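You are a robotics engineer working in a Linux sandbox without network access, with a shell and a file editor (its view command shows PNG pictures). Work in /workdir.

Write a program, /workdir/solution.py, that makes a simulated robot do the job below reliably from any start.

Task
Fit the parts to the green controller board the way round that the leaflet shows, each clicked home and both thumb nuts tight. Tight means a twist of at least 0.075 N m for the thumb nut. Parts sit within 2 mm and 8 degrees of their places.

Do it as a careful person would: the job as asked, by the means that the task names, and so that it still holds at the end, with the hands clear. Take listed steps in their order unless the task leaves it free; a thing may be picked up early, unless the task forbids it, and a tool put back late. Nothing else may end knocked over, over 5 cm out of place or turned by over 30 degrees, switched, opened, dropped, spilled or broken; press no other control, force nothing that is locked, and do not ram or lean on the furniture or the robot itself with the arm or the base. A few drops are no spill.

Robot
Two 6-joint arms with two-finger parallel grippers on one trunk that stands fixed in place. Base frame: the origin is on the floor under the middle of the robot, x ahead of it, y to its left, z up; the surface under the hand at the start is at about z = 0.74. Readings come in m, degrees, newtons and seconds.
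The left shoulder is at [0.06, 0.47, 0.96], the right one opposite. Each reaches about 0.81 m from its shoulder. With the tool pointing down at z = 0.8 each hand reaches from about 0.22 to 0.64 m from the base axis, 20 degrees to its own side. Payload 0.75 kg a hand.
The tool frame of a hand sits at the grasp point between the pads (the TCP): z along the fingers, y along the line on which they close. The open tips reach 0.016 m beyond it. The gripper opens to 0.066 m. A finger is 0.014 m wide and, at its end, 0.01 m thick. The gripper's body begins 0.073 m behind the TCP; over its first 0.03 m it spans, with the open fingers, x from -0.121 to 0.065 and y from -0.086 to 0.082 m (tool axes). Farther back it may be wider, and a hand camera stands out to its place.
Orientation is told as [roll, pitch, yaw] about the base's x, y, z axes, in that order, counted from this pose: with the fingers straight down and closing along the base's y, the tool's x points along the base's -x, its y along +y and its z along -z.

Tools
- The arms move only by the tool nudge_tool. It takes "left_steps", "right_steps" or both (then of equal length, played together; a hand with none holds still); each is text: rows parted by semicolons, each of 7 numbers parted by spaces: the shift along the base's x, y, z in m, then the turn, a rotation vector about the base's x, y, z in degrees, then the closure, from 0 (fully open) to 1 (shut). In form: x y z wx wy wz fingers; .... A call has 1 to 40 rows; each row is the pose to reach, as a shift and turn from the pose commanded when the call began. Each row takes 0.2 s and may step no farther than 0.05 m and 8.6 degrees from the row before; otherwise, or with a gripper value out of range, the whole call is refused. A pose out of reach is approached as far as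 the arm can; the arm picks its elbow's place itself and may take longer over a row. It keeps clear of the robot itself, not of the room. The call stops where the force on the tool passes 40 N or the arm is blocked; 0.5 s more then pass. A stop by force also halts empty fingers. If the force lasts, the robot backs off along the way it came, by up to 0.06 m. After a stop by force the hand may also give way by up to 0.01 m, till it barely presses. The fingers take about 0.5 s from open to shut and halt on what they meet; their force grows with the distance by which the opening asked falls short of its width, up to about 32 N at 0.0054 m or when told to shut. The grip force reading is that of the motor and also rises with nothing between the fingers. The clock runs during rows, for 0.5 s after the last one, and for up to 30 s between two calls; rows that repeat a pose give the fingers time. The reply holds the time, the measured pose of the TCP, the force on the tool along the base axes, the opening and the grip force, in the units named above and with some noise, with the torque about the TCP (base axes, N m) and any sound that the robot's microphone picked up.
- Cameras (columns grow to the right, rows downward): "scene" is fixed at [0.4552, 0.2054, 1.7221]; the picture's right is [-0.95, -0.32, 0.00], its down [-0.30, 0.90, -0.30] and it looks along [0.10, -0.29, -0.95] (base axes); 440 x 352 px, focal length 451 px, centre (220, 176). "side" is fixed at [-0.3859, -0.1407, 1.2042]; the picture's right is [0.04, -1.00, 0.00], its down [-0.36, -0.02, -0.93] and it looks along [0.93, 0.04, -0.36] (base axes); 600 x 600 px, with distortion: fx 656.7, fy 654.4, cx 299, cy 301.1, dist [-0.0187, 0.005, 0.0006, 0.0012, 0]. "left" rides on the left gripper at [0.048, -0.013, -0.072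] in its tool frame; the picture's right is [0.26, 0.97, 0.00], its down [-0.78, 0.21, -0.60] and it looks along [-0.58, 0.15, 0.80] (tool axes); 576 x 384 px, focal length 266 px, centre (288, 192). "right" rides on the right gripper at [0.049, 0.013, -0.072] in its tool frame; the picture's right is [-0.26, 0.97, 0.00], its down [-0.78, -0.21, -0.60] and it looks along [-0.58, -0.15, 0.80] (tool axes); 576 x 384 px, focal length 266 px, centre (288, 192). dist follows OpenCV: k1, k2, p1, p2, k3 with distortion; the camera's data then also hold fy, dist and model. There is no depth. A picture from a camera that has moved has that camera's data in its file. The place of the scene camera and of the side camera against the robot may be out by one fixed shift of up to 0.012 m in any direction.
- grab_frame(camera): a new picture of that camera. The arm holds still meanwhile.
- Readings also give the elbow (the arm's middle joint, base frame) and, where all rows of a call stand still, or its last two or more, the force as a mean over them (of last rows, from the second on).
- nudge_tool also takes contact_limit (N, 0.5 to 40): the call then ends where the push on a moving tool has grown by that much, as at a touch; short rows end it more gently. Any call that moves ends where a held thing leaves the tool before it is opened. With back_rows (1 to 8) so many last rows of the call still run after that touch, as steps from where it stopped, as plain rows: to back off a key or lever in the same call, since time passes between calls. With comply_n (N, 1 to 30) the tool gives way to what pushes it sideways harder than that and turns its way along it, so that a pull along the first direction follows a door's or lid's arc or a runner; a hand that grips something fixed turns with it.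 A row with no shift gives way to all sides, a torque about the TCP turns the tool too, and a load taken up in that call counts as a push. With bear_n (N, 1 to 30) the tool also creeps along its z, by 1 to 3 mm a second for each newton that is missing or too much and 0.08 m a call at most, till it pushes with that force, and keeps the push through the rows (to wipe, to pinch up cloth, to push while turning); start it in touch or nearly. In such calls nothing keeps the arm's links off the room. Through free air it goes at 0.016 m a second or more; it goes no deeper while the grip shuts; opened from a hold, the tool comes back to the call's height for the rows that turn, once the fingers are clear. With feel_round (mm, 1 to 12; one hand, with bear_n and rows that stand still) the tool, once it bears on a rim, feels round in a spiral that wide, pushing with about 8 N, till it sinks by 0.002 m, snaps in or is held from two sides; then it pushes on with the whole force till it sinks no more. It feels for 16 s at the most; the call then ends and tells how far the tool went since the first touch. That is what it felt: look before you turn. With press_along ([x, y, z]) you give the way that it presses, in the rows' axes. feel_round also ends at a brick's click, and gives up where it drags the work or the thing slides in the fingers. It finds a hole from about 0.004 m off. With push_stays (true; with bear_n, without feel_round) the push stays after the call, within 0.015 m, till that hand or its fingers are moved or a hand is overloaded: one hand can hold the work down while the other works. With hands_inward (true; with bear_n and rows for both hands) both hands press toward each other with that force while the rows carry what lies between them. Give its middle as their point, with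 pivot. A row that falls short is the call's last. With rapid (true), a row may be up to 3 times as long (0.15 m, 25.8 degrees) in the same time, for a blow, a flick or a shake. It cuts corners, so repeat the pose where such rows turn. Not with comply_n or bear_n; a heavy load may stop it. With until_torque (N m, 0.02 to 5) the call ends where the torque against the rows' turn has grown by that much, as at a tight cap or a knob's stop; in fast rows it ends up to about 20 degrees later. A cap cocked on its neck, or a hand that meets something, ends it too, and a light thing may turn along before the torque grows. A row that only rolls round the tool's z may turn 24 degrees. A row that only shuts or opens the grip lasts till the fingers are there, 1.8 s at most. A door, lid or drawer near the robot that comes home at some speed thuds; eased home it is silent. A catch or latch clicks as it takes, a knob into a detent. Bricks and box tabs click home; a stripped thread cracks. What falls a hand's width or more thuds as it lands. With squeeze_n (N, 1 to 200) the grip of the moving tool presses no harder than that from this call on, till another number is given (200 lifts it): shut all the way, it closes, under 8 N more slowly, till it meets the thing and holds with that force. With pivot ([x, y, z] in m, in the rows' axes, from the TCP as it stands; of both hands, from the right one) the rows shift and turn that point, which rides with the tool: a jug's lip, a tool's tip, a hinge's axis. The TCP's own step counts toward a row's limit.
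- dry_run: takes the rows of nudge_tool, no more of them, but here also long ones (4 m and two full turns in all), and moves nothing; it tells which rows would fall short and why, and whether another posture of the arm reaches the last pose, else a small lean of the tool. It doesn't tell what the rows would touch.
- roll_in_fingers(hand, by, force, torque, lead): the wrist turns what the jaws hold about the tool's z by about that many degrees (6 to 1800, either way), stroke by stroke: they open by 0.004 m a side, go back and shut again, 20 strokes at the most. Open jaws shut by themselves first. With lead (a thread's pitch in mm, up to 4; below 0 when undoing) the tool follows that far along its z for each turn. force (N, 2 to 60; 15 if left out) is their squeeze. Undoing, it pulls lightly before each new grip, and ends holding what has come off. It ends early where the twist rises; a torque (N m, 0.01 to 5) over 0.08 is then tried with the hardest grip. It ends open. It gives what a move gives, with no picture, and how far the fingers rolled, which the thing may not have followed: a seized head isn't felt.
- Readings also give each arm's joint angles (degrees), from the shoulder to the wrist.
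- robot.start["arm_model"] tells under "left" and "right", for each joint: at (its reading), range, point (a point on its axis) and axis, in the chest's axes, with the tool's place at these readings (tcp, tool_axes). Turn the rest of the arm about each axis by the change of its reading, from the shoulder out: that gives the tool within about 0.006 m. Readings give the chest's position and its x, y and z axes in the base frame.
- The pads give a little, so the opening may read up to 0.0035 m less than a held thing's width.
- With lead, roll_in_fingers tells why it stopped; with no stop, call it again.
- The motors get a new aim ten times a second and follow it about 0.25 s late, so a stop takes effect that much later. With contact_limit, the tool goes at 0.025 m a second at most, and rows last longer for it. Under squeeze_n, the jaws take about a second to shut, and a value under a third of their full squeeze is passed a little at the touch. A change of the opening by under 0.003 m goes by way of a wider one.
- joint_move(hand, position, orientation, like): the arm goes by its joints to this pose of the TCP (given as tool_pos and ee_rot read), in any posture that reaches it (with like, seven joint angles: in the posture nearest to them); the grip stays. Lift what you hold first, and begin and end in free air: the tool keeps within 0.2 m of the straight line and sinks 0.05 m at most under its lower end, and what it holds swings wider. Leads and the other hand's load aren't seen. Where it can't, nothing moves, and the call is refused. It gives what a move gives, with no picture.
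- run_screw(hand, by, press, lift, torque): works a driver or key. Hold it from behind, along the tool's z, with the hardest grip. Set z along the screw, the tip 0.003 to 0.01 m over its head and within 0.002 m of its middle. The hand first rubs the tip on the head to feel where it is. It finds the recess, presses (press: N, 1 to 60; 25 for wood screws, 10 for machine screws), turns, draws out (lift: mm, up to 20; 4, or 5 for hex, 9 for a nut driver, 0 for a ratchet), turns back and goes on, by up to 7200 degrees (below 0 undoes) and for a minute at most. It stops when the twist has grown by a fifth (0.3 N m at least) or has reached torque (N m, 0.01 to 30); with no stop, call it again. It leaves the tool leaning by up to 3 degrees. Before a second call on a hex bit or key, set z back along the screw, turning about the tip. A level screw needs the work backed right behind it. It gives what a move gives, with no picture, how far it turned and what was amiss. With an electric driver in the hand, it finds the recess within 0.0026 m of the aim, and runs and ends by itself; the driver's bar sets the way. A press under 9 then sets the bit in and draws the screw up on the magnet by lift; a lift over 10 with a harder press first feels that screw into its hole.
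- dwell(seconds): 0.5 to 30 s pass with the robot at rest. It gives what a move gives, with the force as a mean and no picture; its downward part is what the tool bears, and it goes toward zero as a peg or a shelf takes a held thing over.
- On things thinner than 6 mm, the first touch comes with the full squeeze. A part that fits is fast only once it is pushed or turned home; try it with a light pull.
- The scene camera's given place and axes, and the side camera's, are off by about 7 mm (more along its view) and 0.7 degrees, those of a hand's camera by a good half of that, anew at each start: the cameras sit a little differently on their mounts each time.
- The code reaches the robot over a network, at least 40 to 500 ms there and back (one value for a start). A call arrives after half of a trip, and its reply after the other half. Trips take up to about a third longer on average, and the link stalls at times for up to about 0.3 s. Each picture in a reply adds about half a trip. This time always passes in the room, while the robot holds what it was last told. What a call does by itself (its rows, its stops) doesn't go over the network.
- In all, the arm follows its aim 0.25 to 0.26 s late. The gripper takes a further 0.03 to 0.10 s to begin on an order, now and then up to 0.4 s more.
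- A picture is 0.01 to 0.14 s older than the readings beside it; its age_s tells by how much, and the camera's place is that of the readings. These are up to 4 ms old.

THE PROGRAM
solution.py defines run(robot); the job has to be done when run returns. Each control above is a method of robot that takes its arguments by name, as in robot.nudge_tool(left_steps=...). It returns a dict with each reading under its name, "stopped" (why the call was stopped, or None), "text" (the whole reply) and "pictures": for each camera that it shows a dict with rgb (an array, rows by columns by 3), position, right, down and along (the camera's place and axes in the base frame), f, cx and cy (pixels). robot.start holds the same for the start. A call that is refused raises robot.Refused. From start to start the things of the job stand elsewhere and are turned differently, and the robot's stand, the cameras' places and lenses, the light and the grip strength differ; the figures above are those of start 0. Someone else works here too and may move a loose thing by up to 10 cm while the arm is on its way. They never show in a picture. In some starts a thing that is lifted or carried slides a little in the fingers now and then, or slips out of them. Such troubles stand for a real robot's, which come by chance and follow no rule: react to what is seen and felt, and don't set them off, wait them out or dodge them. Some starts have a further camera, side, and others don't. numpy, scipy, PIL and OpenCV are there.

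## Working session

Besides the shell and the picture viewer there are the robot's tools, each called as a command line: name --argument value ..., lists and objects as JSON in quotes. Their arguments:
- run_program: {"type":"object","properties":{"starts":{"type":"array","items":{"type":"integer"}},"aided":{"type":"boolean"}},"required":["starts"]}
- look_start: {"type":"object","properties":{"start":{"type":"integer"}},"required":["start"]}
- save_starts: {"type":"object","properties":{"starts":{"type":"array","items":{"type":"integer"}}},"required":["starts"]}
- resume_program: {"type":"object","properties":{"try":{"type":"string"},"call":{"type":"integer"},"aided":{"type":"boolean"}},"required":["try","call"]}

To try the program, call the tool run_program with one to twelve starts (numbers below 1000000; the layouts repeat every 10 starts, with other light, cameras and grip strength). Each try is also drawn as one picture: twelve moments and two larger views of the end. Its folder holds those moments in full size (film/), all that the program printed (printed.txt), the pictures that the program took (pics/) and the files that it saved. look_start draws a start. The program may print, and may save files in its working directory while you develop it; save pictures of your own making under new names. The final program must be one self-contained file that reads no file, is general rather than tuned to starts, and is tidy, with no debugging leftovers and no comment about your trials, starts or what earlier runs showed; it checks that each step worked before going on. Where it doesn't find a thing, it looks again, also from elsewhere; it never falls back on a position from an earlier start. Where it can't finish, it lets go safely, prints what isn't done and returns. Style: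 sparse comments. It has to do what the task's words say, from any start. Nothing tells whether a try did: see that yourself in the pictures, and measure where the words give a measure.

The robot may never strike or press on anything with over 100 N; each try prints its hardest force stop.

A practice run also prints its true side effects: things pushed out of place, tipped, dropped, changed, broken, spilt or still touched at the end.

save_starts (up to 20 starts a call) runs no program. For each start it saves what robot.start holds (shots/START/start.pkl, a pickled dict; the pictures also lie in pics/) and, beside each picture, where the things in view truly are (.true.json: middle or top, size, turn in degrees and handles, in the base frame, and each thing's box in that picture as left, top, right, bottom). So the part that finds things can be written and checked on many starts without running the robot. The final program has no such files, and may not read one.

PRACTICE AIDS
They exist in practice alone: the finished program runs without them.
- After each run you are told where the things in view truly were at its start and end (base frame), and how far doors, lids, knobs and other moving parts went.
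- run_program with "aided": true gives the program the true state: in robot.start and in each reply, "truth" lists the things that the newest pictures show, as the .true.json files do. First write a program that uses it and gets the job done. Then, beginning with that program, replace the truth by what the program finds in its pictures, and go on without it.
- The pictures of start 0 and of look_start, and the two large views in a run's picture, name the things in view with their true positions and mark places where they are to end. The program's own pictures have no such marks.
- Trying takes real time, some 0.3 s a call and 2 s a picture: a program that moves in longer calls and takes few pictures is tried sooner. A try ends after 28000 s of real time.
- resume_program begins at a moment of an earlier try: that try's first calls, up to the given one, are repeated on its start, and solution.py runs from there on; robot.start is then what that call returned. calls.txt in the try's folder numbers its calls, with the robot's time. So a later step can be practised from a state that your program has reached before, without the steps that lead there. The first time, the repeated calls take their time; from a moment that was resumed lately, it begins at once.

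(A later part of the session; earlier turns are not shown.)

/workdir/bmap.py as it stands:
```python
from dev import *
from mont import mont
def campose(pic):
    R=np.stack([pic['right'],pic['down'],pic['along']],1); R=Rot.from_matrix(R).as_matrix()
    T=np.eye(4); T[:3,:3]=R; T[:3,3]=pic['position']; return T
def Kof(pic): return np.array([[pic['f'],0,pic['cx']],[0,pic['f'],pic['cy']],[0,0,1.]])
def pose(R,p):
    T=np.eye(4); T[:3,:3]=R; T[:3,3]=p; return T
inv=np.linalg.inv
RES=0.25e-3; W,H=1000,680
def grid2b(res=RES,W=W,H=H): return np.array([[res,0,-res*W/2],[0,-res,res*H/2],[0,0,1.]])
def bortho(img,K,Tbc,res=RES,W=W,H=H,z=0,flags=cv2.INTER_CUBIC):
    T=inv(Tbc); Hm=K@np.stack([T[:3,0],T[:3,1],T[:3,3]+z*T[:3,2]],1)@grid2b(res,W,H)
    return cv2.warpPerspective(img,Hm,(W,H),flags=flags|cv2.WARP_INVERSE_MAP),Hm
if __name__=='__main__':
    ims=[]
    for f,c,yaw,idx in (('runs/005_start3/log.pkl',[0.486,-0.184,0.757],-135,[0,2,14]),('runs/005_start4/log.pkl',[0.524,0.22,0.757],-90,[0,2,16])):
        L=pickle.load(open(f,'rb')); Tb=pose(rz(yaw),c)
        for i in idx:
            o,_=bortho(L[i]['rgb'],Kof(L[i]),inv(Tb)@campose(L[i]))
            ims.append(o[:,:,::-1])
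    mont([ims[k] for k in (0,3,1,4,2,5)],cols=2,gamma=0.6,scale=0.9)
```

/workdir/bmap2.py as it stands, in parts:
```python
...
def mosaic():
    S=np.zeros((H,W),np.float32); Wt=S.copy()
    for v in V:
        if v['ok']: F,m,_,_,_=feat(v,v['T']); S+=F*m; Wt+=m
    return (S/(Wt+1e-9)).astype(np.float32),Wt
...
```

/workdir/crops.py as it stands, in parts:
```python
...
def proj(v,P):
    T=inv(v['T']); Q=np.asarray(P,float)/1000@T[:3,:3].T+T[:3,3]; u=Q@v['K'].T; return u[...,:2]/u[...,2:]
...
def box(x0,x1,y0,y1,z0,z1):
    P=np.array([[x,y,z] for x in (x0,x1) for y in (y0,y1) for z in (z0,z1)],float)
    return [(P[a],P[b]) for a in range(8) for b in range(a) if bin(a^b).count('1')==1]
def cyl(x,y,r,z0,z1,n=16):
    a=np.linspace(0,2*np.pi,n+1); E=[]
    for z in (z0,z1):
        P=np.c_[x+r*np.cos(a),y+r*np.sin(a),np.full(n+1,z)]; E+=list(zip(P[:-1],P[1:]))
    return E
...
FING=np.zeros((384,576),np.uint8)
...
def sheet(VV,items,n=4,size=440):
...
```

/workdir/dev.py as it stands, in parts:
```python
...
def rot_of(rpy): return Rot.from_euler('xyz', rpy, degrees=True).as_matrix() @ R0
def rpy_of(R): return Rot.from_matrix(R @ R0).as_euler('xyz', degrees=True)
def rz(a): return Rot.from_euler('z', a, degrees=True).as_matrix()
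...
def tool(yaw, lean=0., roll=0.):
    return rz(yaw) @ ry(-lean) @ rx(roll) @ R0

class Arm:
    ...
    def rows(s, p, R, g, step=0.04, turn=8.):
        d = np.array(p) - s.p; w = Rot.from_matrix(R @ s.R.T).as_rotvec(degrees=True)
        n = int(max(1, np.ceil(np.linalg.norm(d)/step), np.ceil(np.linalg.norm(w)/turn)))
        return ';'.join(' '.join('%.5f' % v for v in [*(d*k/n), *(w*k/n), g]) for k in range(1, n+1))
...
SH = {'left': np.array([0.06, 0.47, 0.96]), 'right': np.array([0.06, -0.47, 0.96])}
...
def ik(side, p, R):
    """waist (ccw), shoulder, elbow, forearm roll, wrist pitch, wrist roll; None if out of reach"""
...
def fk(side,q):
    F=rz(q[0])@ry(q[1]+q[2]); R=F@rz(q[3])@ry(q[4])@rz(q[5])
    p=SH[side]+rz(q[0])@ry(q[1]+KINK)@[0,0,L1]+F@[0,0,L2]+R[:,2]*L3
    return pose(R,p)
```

View /workdir/tmp/m.png

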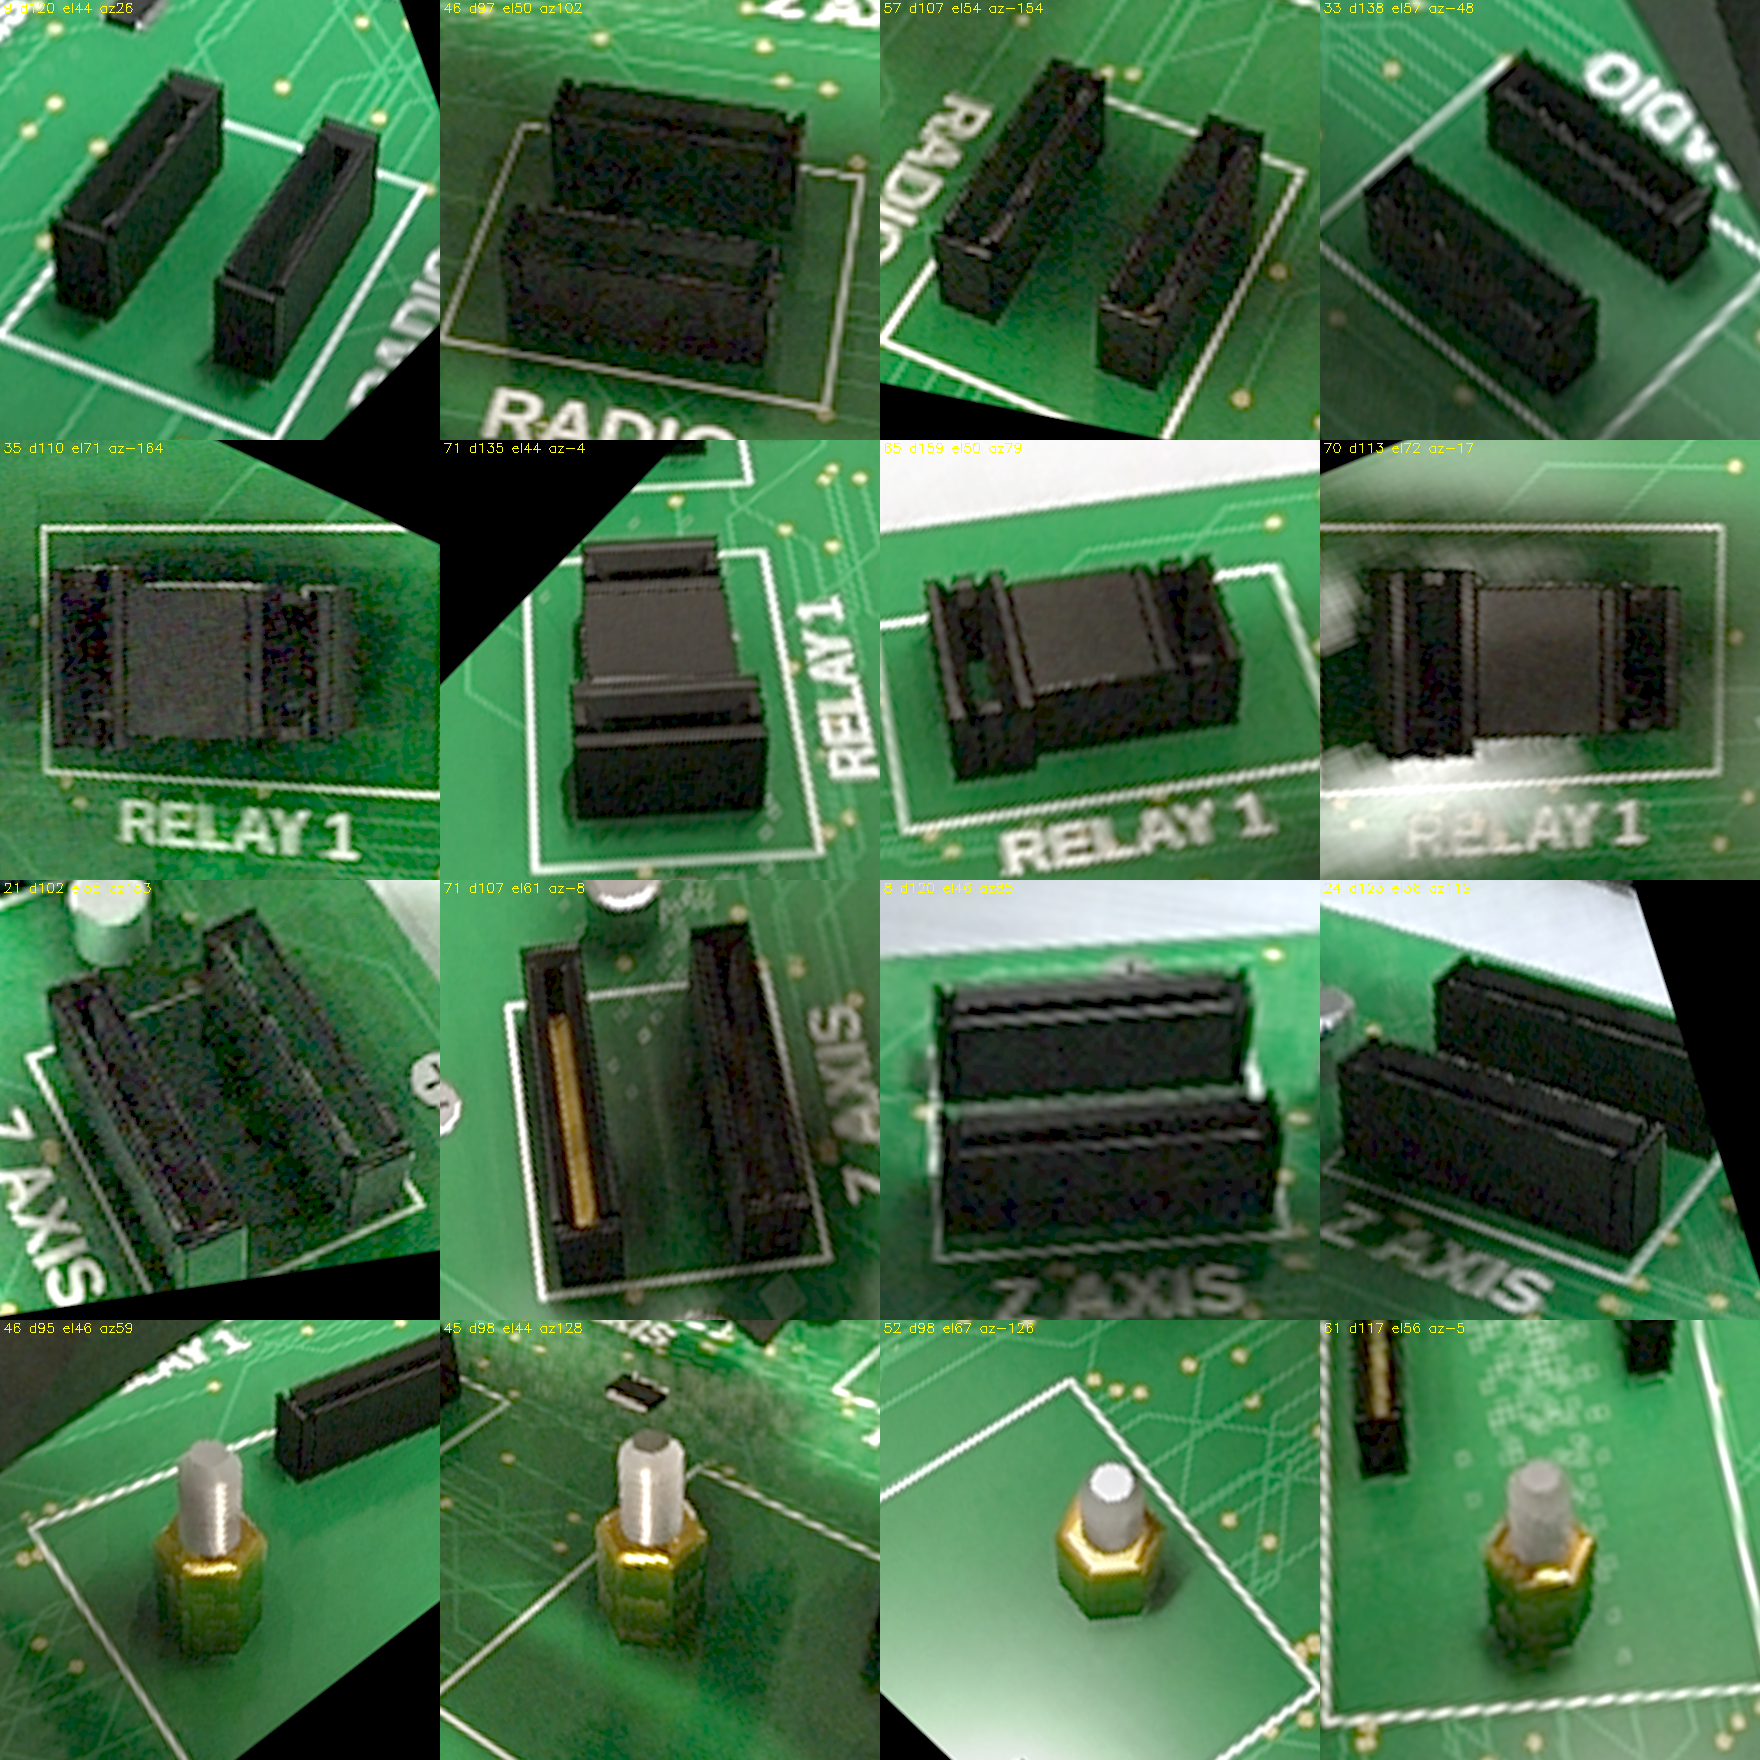

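```bash
cd /workdir
cat > carve.py <<'EOF'
from crops import *
def sample(v,P,img=None):
    u=proj(v,P).astype(np.float32); img=v['pic']['rgb'] if img is None else img
    sh=u.shape[:-1]; u=u.reshape(sh[0],-1,2)
    m=FING if v['pic']['cam']=='right' else FING[:,::-1].copy()
    okk=cv2.remap(1-m,u[...,0],u[...,1],cv2.INTER_NEAREST).reshape(sh)>0
    val=cv2.remap(img,u[...,0],u[...,1],cv2.INTER_LINEAR)
    return val.reshape(sh+img.shape[2:]),okk
def notgreen(v):
    r=v['pic']['rgb'].astype(np.float32); g=(r[...,1]-0.5*r[...,0]-0.5*r[...,2])
    loc=cv2.dilate(cv2.GaussianBlur(g,(0,0),1),np.ones((7,7)))
    return np.clip(1-g/np.maximum(loc,6),0,1).astype(np.float32)
def near(VV,c,lim=150):
    return [v for v in VV if 0<(np.array(c)-v['T'][:3,3]*1000)@v['T'][:3,2]<lim and (np.abs(proj(v,np.array(c))-[288,192])<[288,192]).all()]
def carve(VV,x0,x1,y0,y1,z1,res=0.25,q=25):
    xs,ys,zs=np.arange(x0,x1,res),np.arange(y0,y1,res),np.arange(0,z1,res)
    P=np.stack(np.meshgrid(xs,ys,zs,indexing='ij'),-1); S=[]
    for v in near(VV,[(x0+x1)/2,(y0+y1)/2,3],125):
        if 'ng' not in v: v['ng']=notgreen(v)
        a,o=sample(v,P,v['ng']); a[~o]=2; S.append(a.astype(np.float16))
    S=np.sort(np.array(S),0); n=(S<1.5).sum(0)
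    return np.take_along_axis(S,(n*q//100)[None],0)[0].astype(np.float32),xs,ys,zs
if __name__=='__main__':
    from scipy import ndimage as ni
    VV=pickle.load(open('tmp/bviews2.pkl','rb'))
    for name,r in dict(drv=(-18,10,36,58,14),drv1=(-98,-70,36,58,14),relay=(22,62,36,58,14),mcu=(-98,-46,-10,14,14),radio=(-30,-2,-10,14,14),dispA=(40,84,4,20,14),dispB=(50,74,-24,-8,14),stud1=(22,38,-10,6,24),stud2=(86,102,-10,6,24),fuse=(10,42,-60,-32,16),pot=(76,100,-58,-34,26),caps=(-72,-56,40,54,14),cap3=(10,24,40,54,14)).items():
        Vx,xs,ys,zs=carve(VV,*r,res=0.25 if r[1]-r[0]<35 else 0.33)
        B=Vx>0.5; print(name)
        for z in ([3,6] if r[4]<20 else [3,7,12,16]):
            lab,n=ni.label(B[:,:,np.searchsorted(zs,z)])
            for k,s in enumerate(ni.find_objects(lab)):
                m=lab==k+1
                if m.sum()<60: continue
                dx=xs[1]-xs[0]; px=m.sum(1); py=m.sum(0); ix=np.where(px>px.max()*.3)[0]; iy=np.where(py>py.max()*.3)[0]
                top=np.percentile(B[m][:,:].sum(1)*dx,60)
                print('   z',z,'x %.1f..%.1f (c %.2f) y %.1f..%.1f (c %.2f) top %.1f'%(xs[ix[0]]-dx/2,xs[ix[-1]]+dx/2,(xs[ix[0]]+xs[ix[-1]])/2,ys[iy[0]]-dx/2,ys[iy[-1]]+dx/2,(ys[iy[0]]+ys[iy[-1]])/2,top))
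EOF
time python3 carve.py
```

```text
drv
   z 3 x -16.6..7.9 (c -4.38) y 37.1..46.4 (c 41.75) top 12.5
   z 3 x -16.6..8.1 (c -4.25) y 49.1..57.6 (c 53.38) top 11.0
   z 6 x -16.4..7.9 (c -4.25) y 36.9..44.6 (c 40.75) top 13.2
   z 6 x -16.4..7.9 (c -4.25) y 47.4..56.9 (c 52.12) top 10.8
drv1
   z 3 x -96.6..-72.1 (c -84.38) y 36.4..47.4 (c 41.88) top 13.0
   z 3 x -96.4..-71.9 (c -84.12) y 48.9..57.9 (c 53.38) top 11.0
   z 6 x -96.4..-71.9 (c -84.12) y 36.1..44.9 (c 40.50) top 13.5
   z 6 x -96.4..-71.9 (c -84.12) y 46.4..57.1 (c 51.75) top 11.5
relay
   z 3 x 27.1..53.8 (c 40.48) y 39.1..55.3 (c 47.22) top 12.9
   z 6 x 27.4..53.2 (c 40.31) y 39.5..54.3 (c 46.89) top 13.2
mcu
   z 3 x -93.5..-51.0 (c -72.26) y -8.8..-2.2 (c -5.54) top 11.2
   z 3 x -93.2..-50.6 (c -71.93) y 6.7..12.6 (c 9.64) top 10.2
   z 6 x -93.2..-51.0 (c -72.10) y -8.5..-2.2 (c -5.38) top 11.5
   z 6 x -93.2..-51.0 (c -72.10) y 7.0..12.6 (c 9.80) top 10.2
radio
   z 3 x -26.4..-6.6 (c -16.50) y -7.4..-0.9 (c -4.12) top 10.2
   z 3 x -26.4..-6.4 (c -16.38) y 5.4..11.6 (c 8.50) top 10.0
   z 6 x -25.9..-6.4 (c -16.12) y -7.4..-1.4 (c -4.38) top 10.5
   z 6 x -25.9..-6.4 (c -16.12) y 5.6..11.6 (c 8.62) top 10.0
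dispA
   z 3 x 44.1..79.4 (c 61.78) y 8.1..14.1 (c 11.10) top 10.2
   z 6 x 44.5..79.4 (c 61.94) y 8.5..14.1 (c 11.26) top 10.2
dispB
   z 3 x 54.6..69.1 (c 61.88) y -18.1..-11.9 (c -15.00) top 9.8
   z 6 x 54.9..69.1 (c 62.00) y -17.9..-12.1 (c -15.00) top 10.0
stud1
   z 12 x 26.4..30.9 (c 28.62) y -4.1..-2.9 (c -3.50) top 7.0
   z 16 x 26.4..31.9 (c 29.12) y -4.4..0.6 (c -1.88) top 6.2
stud2
   z 12 x 92.4..98.1 (c 95.25) y -4.9..0.6 (c -2.12) top 7.5
   z 16 x 92.6..97.6 (c 95.12) y -4.4..1.1 (c -1.62) top 8.8
fuse
   z 3 x 9.9..28.9 (c 19.38) y -56.9..-38.4 (c -47.62) top 11.2
   z 3 x 40.6..41.9 (c 41.25) y -36.6..-32.1 (c -34.38) top 4.2
   z 6 x 9.9..29.1 (c 19.50) y -57.4..-38.9 (c -48.12) top 11.2
pot
   z 3 x 75.9..84.4 (c 80.12) y -54.1..-45.4 (c -49.75) top 9.0
   z 7 x 81.1..84.6 (c 82.88) y -54.4..-51.4 (c -52.88) top 9.0
   z 7 x 75.9..84.4 (c 80.12) y -45.4..-41.6 (c -43.50) top 7.5
   z 12 x 75.9..80.6 (c 78.25) y -54.4..-51.4 (c -52.88) top 9.0
   z 12 x 75.9..79.1 (c 77.50) y -44.9..-42.4 (c -43.62) top 9.5
   z 12 x 81.1..83.9 (c 82.50) y -51.1..-44.6 (c -47.88) top 9.1
   z 16 x 76.1..81.9 (c 79.00) y -51.4..-47.6 (c -49.50) top 9.8
caps
   z 3 x -67.1..-63.6 (c -65.38) y 46.4..49.4 (c 47.88) top 5.2
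   z 6 x -66.6..-61.4 (c -64.00) y 44.6..49.4 (c 47.00) top 5.0
cap3
   z 3 x 12.9..16.9 (c 14.88) y 46.4..49.6 (c 48.00) top 6.0
   z 6 x 12.4..17.6 (c 15.00) y 44.6..49.6 (c 47.12) top 5.2
real	0m21.868s
user	0m21.981s
sys	0m1.270s
```

```bash
cd /workdir; python3 -c "
from crops import *
VV=pickle.load(open('tmp/bviews2.pkl','rb'))
sheet(VV,[((-84,-48,4),17,box(-95,-73,-54,-42,0,8)),((-32,-48,4),14,box(-38,-26,-54,-42,0,8)),((20,-48,4),16,box(11,29,-56,-40,0,10)),((80,-48,10),16,box(74,86,-54,-42,0,7)+cyl(80,-48,3,7,19))])
"
```

```text
(no output)
```

View /workdir/tmp/m.png

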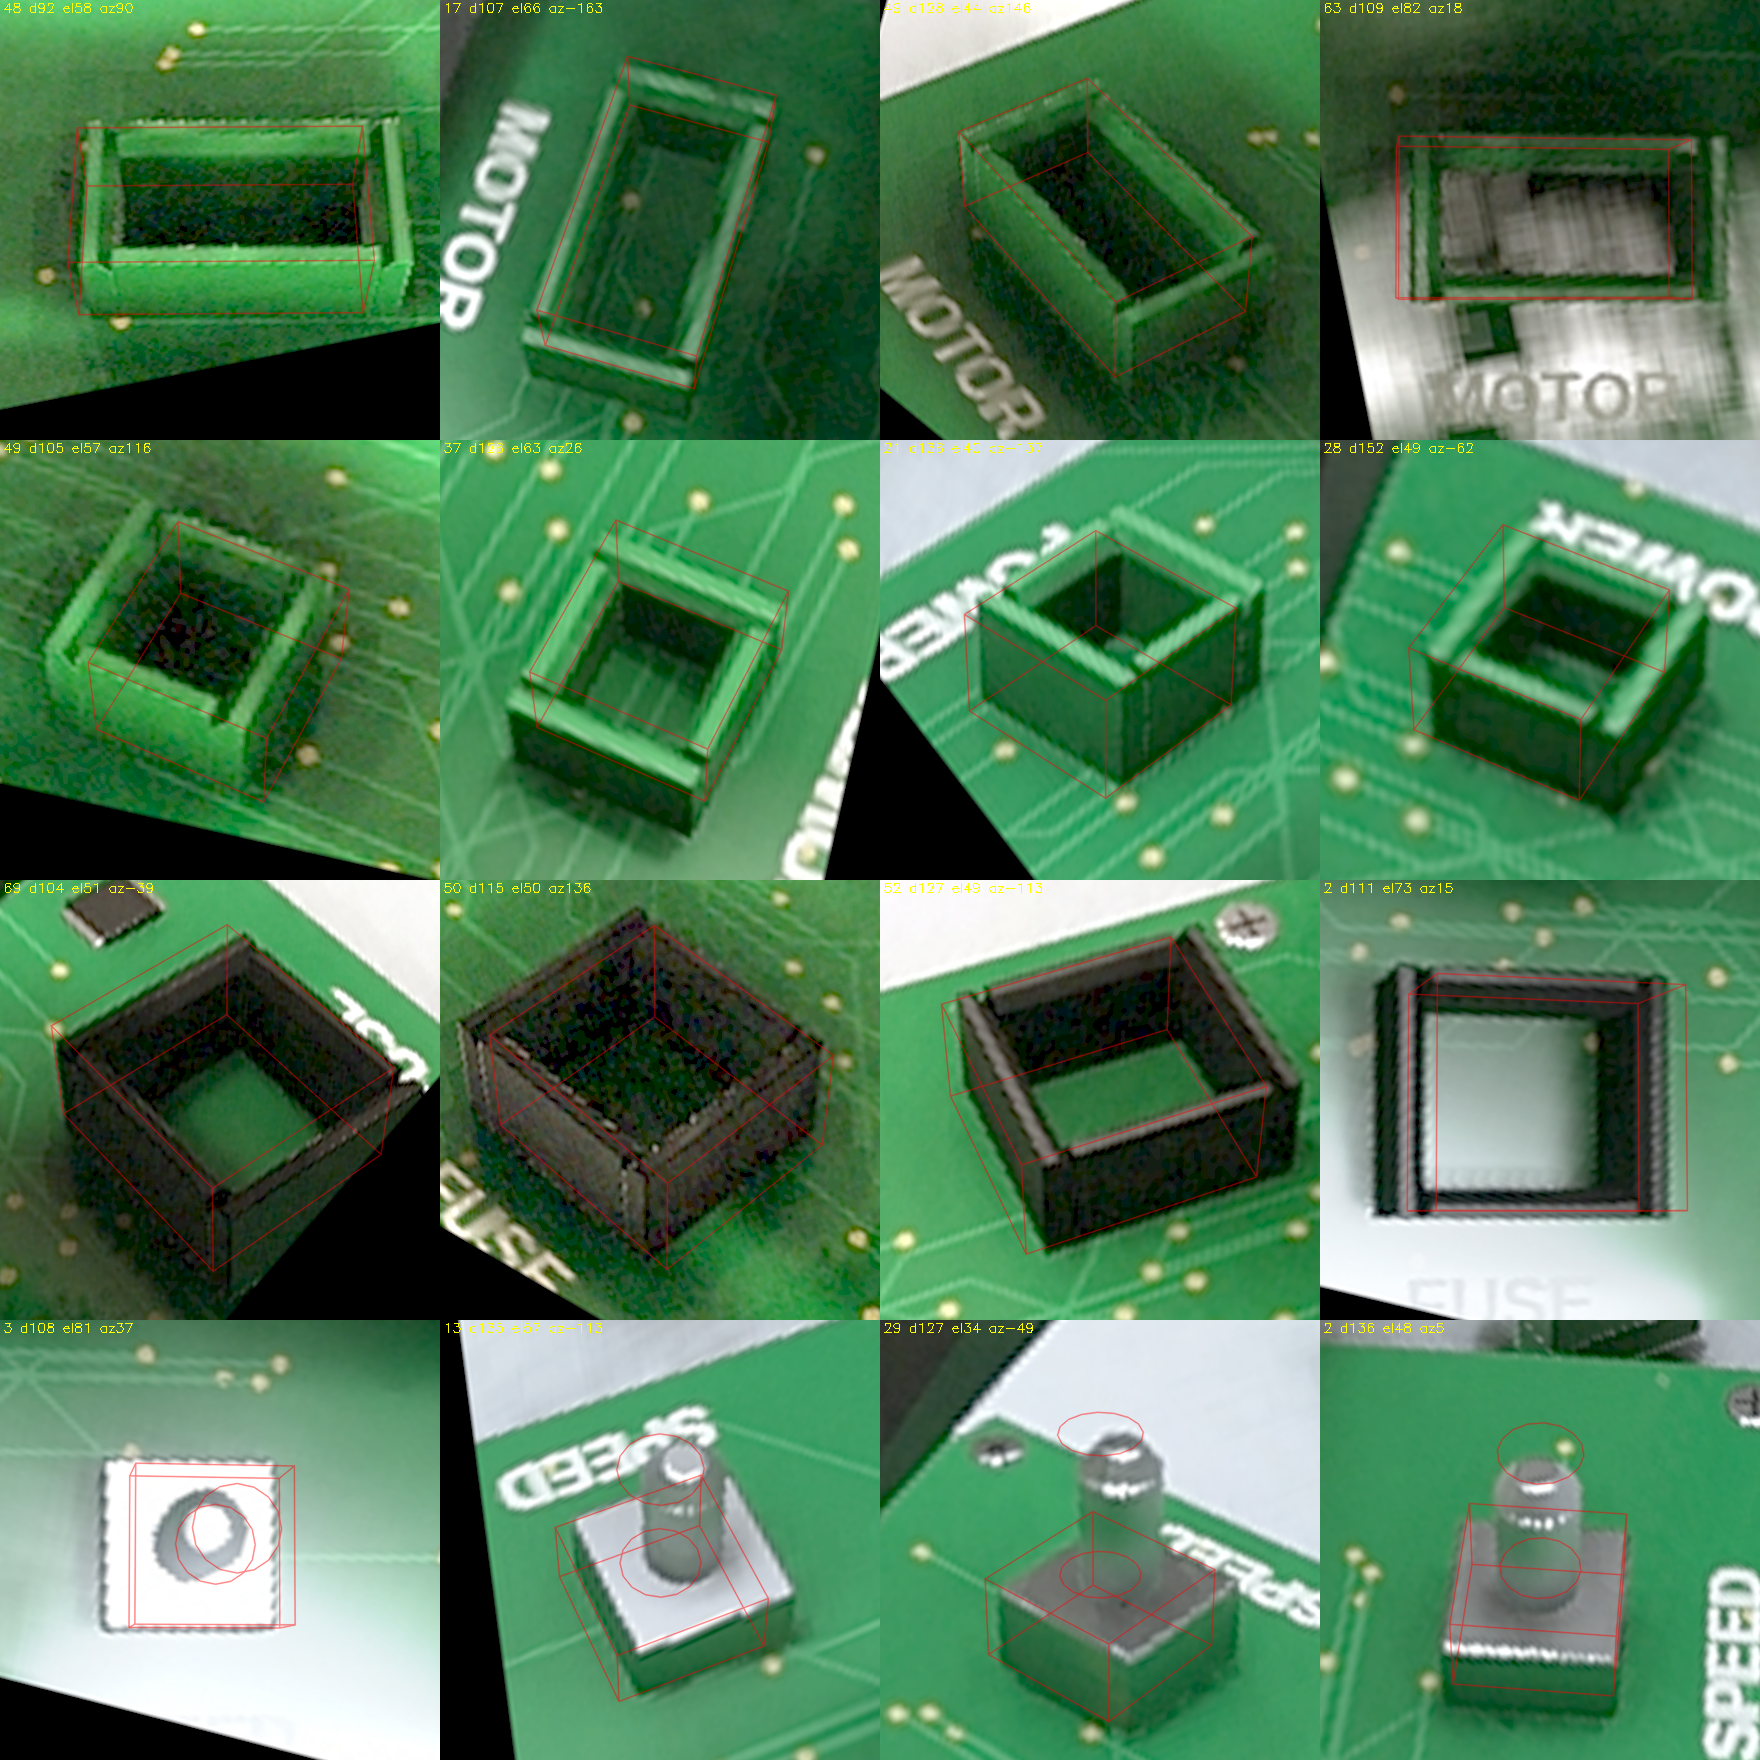

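```bash
cd /workdir
cat > solution.py <<'EOF'
import sys; sys.path.insert(0,'/workdir')
from dev import *
def run(robot):
    out=[]; cur={}
    def rec(tag,r):
        for s in cur:
            out.append((tag,s,r['clock'],cur[s].copy(),ik(s,r[s+'_tool_pos'],rot_of(r[s+'_ee_rot'])),r[s+'_force'],r[s+'_ft_torque'],r[s+'_joint angles']))
    def step(tag,dq,n=1,hold=0):
        kw={}
        for s in cur:
            T0=fk(s,cur[s]); rows=[]
            for k in range(1,n+1):
                T=fk(s,cur[s]+dq*k/n)
                rows.append(' '.join('%.6f'%v for v in [*(T[:3,3]-T0[:3,3]),*Rot.from_matrix(T[:3,:3]@T0[:3,:3].T).as_rotvec(degrees=True),0]))
            kw[s+'_steps']=';'.join(rows+rows[-1:]*hold); cur[s]=cur[s]+dq
        rec(tag,robot.nudge_tool(**kw))
    for r_,lean,yaw in ((0.32,0,0),(0.45,0,90),(0.55,0,0),(0.66,35,0)):
        for s,az in (('left',-35),('right',-5)):
            p=SH[s]+rz(az)@[r_,0,0]; p[2]=0.87; R=tool(az+yaw,lean)
            r=robot.joint_move(hand=s,position=list(p),orientation=list(rpy_of(R))); cur[s]=ik(s,p,R)
        rec('jm',r)
        for k in range(2): rec('dwell',robot.dwell(seconds=0.5))
        e=np.array([1,1,-1,1,1,1.])
        step('big',-3*e,2); rec('dwell',robot.dwell(seconds=0.5)); rec('dwell',robot.dwell(seconds=2))
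        for k in range(3): step('s-',-0.1*e)
        for k in range(12): step('s+',0.35*e)
        rec('dwell',robot.dwell(seconds=0.5)); rec('dwell',robot.dwell(seconds=2))
        for k in range(3): step('s+',0.1*e)
        e=np.array([1,1,1,1,1,1.])
        for k in range(8): step('s-',-0.5*e)
        rec('dwell',robot.dwell(seconds=1))
        step('big',4*e,2,2); rec('dwell',robot.dwell(seconds=1))
    pickle.dump(out,open('fr.pkl','wb'))
EOF
```

```text
(no output)
```

run_program --starts '[4]'

```text
start 4: the program crashed; ended at 156 s after 151 calls; force stops 0; side effects: none; picture: runs/006_start4/film.png
truly, at the start (base frame, m): driver module middle [0.318, 0.096, 0.751], turned -118.0 degrees; driver module middle [0.33, 0.391, 0.751], turned -133.0 degrees; driver module middle [0.319, 0.344, 0.751], turned -28.0 degrees; plug-in relay middle [0.53, -0.057, 0.755], turned 58.0 degrees; plug-in relay middle [0.298, 0.139, 0.755], turned -89.0 degrees; processor module middle [0.509, 0.485, 0.747], turned 77.0 degrees; radio module middle [0.388, 0.323, 0.751], turned -112.0 degrees; wide terminal block middle [0.421, 0.377, 0.751], turned 121.0 degrees; narrow terminal block middle [0.424, 0.449, 0.751], turned 81.0 degrees; cartridge fuse middle [0.406, 0.274, 0.751], turned -26.0 degrees; display module middle [0.382, 0.022, 0.748], turned -146.0 degrees; thumb nut middle [0.368, 0.156, 0.746], turned 97.0 degrees; thumb nut middle [0.361, 0.277, 0.746], turned 177.0 degrees; push-on knob middle [0.395, 0.113, 0.748], turned -9.0 degrees; brown mailer left inner wall middle [0.385, -0.264, 0.741], turned to -0.0 degrees (shut 90.0, open 0.0); brown mailer left wall top middle [0.385, -0.293, 0.741], turned to -0.0 degrees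 (shut 90.0, open 0.0)
truly, at the end (base frame, m): driver module middle [0.318, 0.096, 0.751], turned -118.0 degrees; driver module middle [0.33, 0.391, 0.751], turned -133.0 degrees; driver module middle [0.319, 0.344, 0.751], turned -28.0 degrees; plug-in relay middle [0.53, -0.057, 0.755], turned 58.0 degrees; plug-in relay middle [0.298, 0.139, 0.755], turned -89.0 degrees; processor module middle [0.509, 0.485, 0.747], turned 77.0 degrees; radio module middle [0.388, 0.323, 0.751], turned -112.0 degrees; wide terminal block middle [0.421, 0.377, 0.751], turned 121.0 degrees; narrow terminal block middle [0.424, 0.449, 0.751], turned 81.0 degrees; cartridge fuse middle [0.406, 0.274, 0.751], turned -26.0 degrees; display module middle [0.382, 0.022, 0.748], turned -146.0 degrees; thumb nut middle [0.368, 0.156, 0.746], turned 97.0 degrees; thumb nut middle [0.361, 0.277, 0.746], turned 177.0 degrees; push-on knob middle [0.395, 0.113, 0.748], turned -9.0 degrees; mailer leaflet middle [0.778, -0.43, 0.873], turned -88.0 degrees; brown mailer tuck flap middle [0.597, -0.428, 0.741], turned to -0.0 degrees (shut 90.0, open 0.0)
truly, parts that move: brown mailer left inner wall turns from 90 (shut) to 0 (open) degrees: -0 at the start, -0 to -0 on the way, -0 at the end; brown mailer left wall top turns from 90 (shut) to 0 (open) degrees: -0 at the start, -0 to -0 on the way, -0 at the end; brown mailer right outer wall turns from 90 (shut) to 0 (open) degrees: -0 at the start, -0 to -0 on the way, -0 at the end; brown mailer right wall top turns from 90 (shut) to 0 (open) degrees: -0 at the start, -0 to -0 on the way, -0 at the end; brown mailer right front ear turns from 90 (shut) to 0 (open) degrees: -0 at the start, -0 to -0 on the way, -0 at the end; brown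 mailer right back ear turns from 90 (shut) to 0 (open) degrees: 0 at the start, 0 to 0 on the way, 0 at the end; brown mailer right lid wing turns from 90 (shut) to 0 (open) degrees: 0 at the start, 0 to 0 on the way, 0 at the end; brown mailer tuck flap turns from 90 (shut) to 0 (open) degrees: -0 at the start, -0 to -0 on the way, -0 at the end
Traceback (most recent call last):
  File "solution.py", line 32, in run
    step('big',4*e,2,2); rec('dwell',robot.dwell(seconds=1))
    ~~~~^^^^^^^^^^^^^^^
  File "solution.py", line 16, in step
    rec(tag,robot.nudge_tool(**kw))
            ~~~~~~~~~~~~~~~~^^^^^^
Refused: row 1 steps farther than a row can; nothing moved
```

```bash
cd /workdir; sed -i "s/step('big',4\*e,2,2)/step('big',4*e,4,2)/; s/step('big',-3\*e,2)/step('big',-3*e,3)/" solution.py; python3 - <<'EOF'
s=open('/workdir/solution.py').read()
s=s.replace("def run(robot):\n    out=[]; cur={}","out=[]\ndef run(robot):\n    try: main(robot)\n    finally: pickle.dump(out,open('fr.pkl','wb'))\ndef main(robot):\n    cur={}")
open('/workdir/solution.py','w').write(s)
EOF
```

```text
(no output)
```

run_program --starts '[7]'

```text
start 7: the program ran to its end; ended at 157 s after 152 calls; force stops 0; side effects: none; picture: runs/007_start7/film.png
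truly, at the start (base frame, m): driver module middle [0.335, 0.351, 0.751], turned -75.0 degrees; driver module middle [0.308, 0.491, 0.751], turned 144.0 degrees; driver module middle [0.306, 0.228, 0.751], turned -169.0 degrees; plug-in relay middle [0.367, 0.165, 0.755], turned -47.0 degrees; plug-in relay middle [0.379, 0.231, 0.755], turned -110.0 degrees; processor module middle [0.441, 0.433, 0.747], turned -24.0 degrees; radio module middle [0.347, 0.286, 0.751], turned -98.0 degrees; wide terminal block middle [0.422, 0.071, 0.751], turned 99.0 degrees; narrow terminal block middle [0.307, 0.186, 0.751], turned 85.0 degrees; cartridge fuse middle [0.363, 0.024, 0.751], turned -94.0 degrees; display module middle [0.53, 0.474, 0.748], turned -57.0 degrees; thumb nut middle [0.372, 0.34, 0.746], turned -3.0 degrees; thumb nut middle [0.467, -0.061, 0.746], turned -40.0 degrees; push-on knob middle [0.308, 0.115, 0.748], turned -8.0 degrees; brown mailer left inner wall middle [0.385, -0.263, 0.741], turned to -0.0 degrees (shut 90.0, open 0.0); brown mailer left wall top middle [0.385, -0.292, 0.741], turned to -0.0 degrees (shut 90.0, open 0.0)
truly, at the end (base frame, m): driver module middle [0.335, 0.351, 0.751], turned -75.0 degrees; driver module middle [0.308, 0.491, 0.751], turned 144.0 degrees; driver module middle [0.306, 0.228, 0.751], turned -169.0 degrees; plug-in relay middle [0.367, 0.165, 0.755], turned -47.0 degrees; plug-in relay middle [0.379, 0.231, 0.755], turned -110.0 degrees; processor module middle [0.441, 0.433, 0.747], turned -24.0 degrees; radio module middle [0.347, 0.286, 0.751], turned -98.0 degrees; wide terminal block middle [0.422, 0.071, 0.751], turned 99.0 degrees; narrow terminal block middle [0.307, 0.186, 0.751], turned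 85.0 degrees; cartridge fuse middle [0.363, 0.024, 0.751], turned -94.0 degrees; display module middle [0.53, 0.474, 0.748], turned -57.0 degrees; thumb nut middle [0.372, 0.34, 0.746], turned -3.0 degrees; thumb nut middle [0.467, -0.061, 0.746], turned -40.0 degrees; push-on knob middle [0.308, 0.115, 0.748], turned -8.0 degrees; mailer leaflet middle [0.773, -0.428, 0.873], turned -89.0 degrees; brown mailer tuck flap middle [0.597, -0.427, 0.741], turned to -0.0 degrees (shut 90.0, open 0.0)
truly, parts that move: brown mailer left inner wall turns from 90 (shut) to 0 (open) degrees: -0 at the start, -0 to -0 on the way, -0 at the end; brown mailer left wall top turns from 90 (shut) to 0 (open) degrees: -0 at the start, -0 to -0 on the way, -0 at the end; brown mailer front wall turns from 90 (shut) to 0 (open) degrees: 0 at the start, 0 to 0 on the way, 0 at the end; brown mailer back wall turns from 90 (shut) to 0 (open) degrees: -0 at the start, -0 to -0 on the way, -0 at the end; brown mailer lid turns from 90 (shut) to 0 (open) degrees: -0 at the start, -0 to -0 on the way, -0 at the end; brown mailer tuck flap turns from 90 (shut) to 0 (open) degrees: -0 at the start, -0 to -0 on the way, -0 at the end
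```

```bash
cd /workdir; cat > plot.py <<'EOF'
import numpy as np, cv2
COL=[(255,0,0),(0,160,0),(0,0,255),(200,150,0),(200,0,200),(0,150,220),(0,0,0),(120,120,120)]
def plot(series,w=900,h=260,title='',ylim=None,x=None,line=True):
    im=np.full((h,w,3),255,np.uint8); S=[np.asarray(s,float) for s in series]
    lo,hi=ylim or (min(np.nanmin(s) for s in S),max(np.nanmax(s) for s in S)); hi+=1e-9
    X=[np.arange(len(s)) for s in S] if x is None else [np.asarray(a,float) for a in x]
    x0,x1=min(a.min() for a in X),max(a.max() for a in X)+1e-9
    fy=lambda v:int(h-14-(v-lo)/(hi-lo)*(h-30)); fx=lambda v:int(45+(v-x0)/(x1-x0)*(w-55))
    def ticks(a,b):
        st=10**np.floor(np.log10((b-a)/2)); st*=[1,2,5][0 if (b-a)/st<8 else 1 if (b-a)/st<14 else 2]; return np.arange(np.ceil(a/st)*st,b,st)
    for t in ticks(lo,hi): cv2.line(im,(40,fy(t)),(w,fy(t)),(225,225,225)); cv2.putText(im,'%.3g'%round(t,8),(0,fy(t)+4),0,0.38,(0,0,0))
    for t in ticks(x0,x1): cv2.line(im,(fx(t),0),(fx(t),h-12),(235,235,235)); cv2.putText(im,'%.4g'%round(t,8),(fx(t)-8,h-2),0,0.38,(0,0,0))
    for k,(s,a) in enumerate(zip(S,X)):
        P=[(fx(u),fy(v)) for u,v in zip(a,s) if np.isfinite(v)]
        if line: cv2.polylines(im,[np.array(P)],False,COL[k%8],1,cv2.LINE_AA)
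        for p in P: cv2.circle(im,p,2,COL[k%8],-1)
    cv2.putText(im,title,(50,12),0,0.45,(0,0,0)); return im
EOF
python3 -c "
from dev import *; from plot import *
D=pickle.load(open('runs/007_start7/fr.pkl','rb'))
ims=[]
for j in range(6):
    S=[[(d[4][j]-d[3][j]) for d in D if d[1]==s] for s in ('left','right')]
    ims.append(plot(S,w=1700,h=240,title=f'joint {j} meas-cmd'))
cv2.imwrite('tmp/m.png',np.vstack(ims))
print([d[0] for d in D if d[1]=='left'][:37])
"
```

```text
['jm', 'dwell', 'dwell', 'big', 'dwell', 'dwell', 's-', 's-', 's-', 's+', 's+', 's+', 's+', 's+', 's+', 's+', 's+', 's+', 's+', 's+', 's+', 'dwell', 'dwell', 's+', 's+', 's+', 's-', 's-', 's-', 's-', 's-', 's-', 's-', 's-', 'dwell', 'big', 'dwell']
```

View /workdir/tmp/m.png

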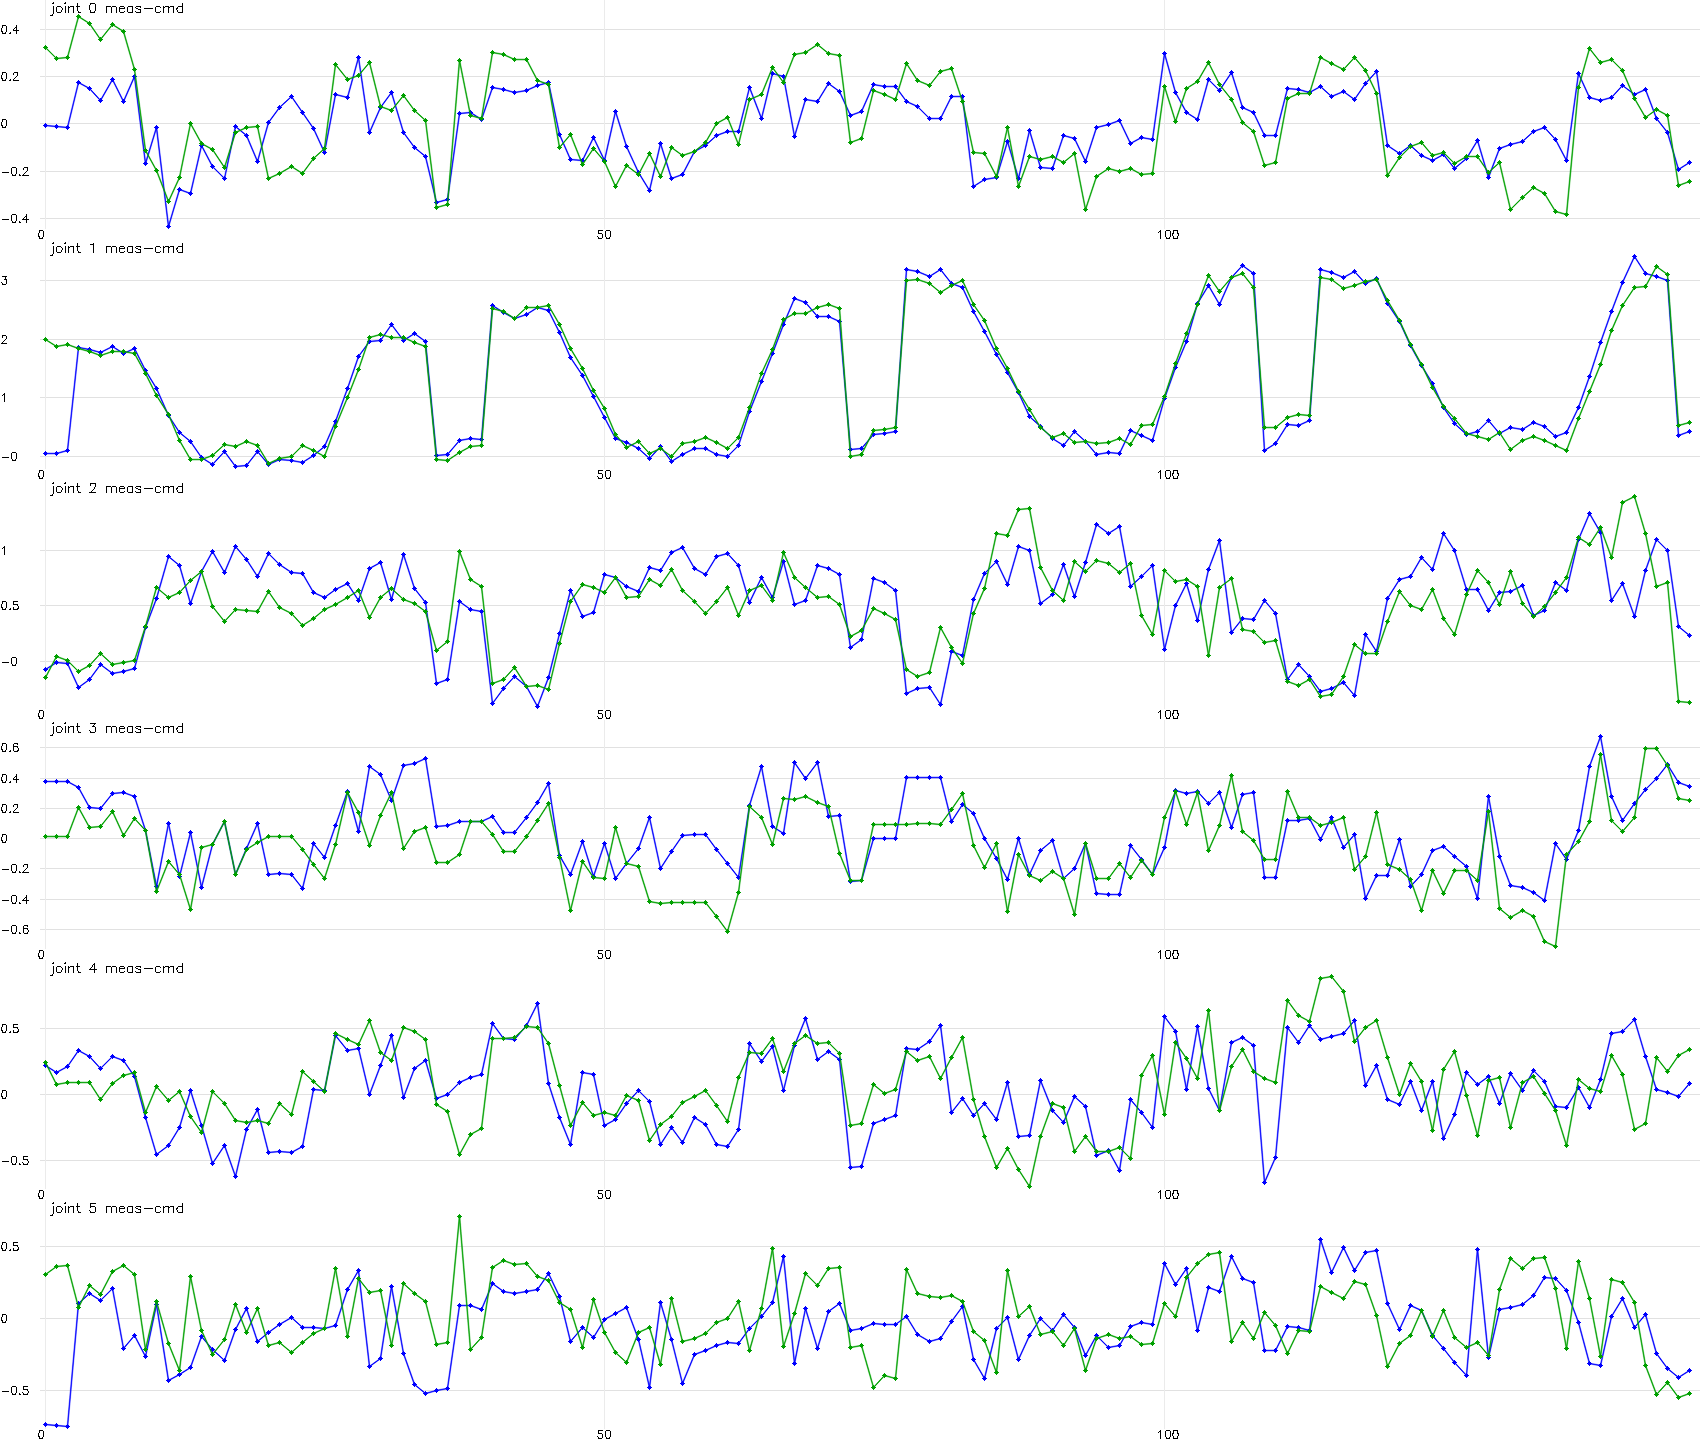

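```bash
cd /workdir; cat > solution.py <<'EOF'
import sys; sys.path.insert(0,'/workdir')
from dev import *
out=[]
def run(robot):
    try: main(robot)
    finally: pickle.dump(out,open('fr.pkl','wb'))
def main(robot):
    cur={}
    def rec(tag,r):
        for s in cur:
            out.append((tag,s,r['clock'],cur[s].copy(),ik(s,r[s+'_tool_pos'],rot_of(r[s+'_ee_rot'])),r[s+'_force'],r[s+'_ft_torque'],r[s+'_joint angles'],r[s+'_tool_pos'],r[s+'_ee_rot'],r['stopped']))
    def step(tag,dq=None,dp=None,n=1,hold=0,**kw):
        for s in cur:
            T0=fk(s,cur[s]); rows=[]
            d=dq if dp is None else ik(s,T0[:3,3]+dp,T0[:3,:3])-cur[s]
            for k in range(1,n+1):
                T=fk(s,cur[s]+d*k/n)
                rows.append(' '.join('%.6f'%v for v in [*(T[:3,3]-T0[:3,3]),*Rot.from_matrix(T[:3,:3]@T0[:3,:3].T).as_rotvec(degrees=True),0]))
            kw[s+'_steps']=';'.join(rows+rows[-1:]*hold); cur[s]=cur[s]+d
        rec(tag,robot.nudge_tool(**kw))
    s='right'; p=SH[s]+rz(20)@[0.48,0,0]; p[2]=0.92; R=tool(20)
    r=robot.joint_move(hand=s,position=list(p),orientation=list(rpy_of(R))); cur[s]=ik(s,p,R)
    step('down',dp=[0,0,-0.04],n=2)
    for k in range(8): step('zero',np.zeros(6))
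    for k in range(4): step('zero5',np.zeros(6),hold=4)
    for k in range(14): step('w',np.array([0.05,0,0,0,0,0]))
    for k in range(14): step('p',np.array([0,0,0,0,0.1,0]))
    for k in range(10): step('d1',dp=[0,0,-0.001])
    for k in range(6): step('d3slow',dp=[0,0,-0.003],n=6)
    for k in range(6): step('d3cl',dp=[0,0,-0.003],n=1,contact_limit=15)
    for k in range(6): step('d3hold',dp=[0,0,-0.003],n=1,hold=4)
EOF
```

```text
(no output)
```

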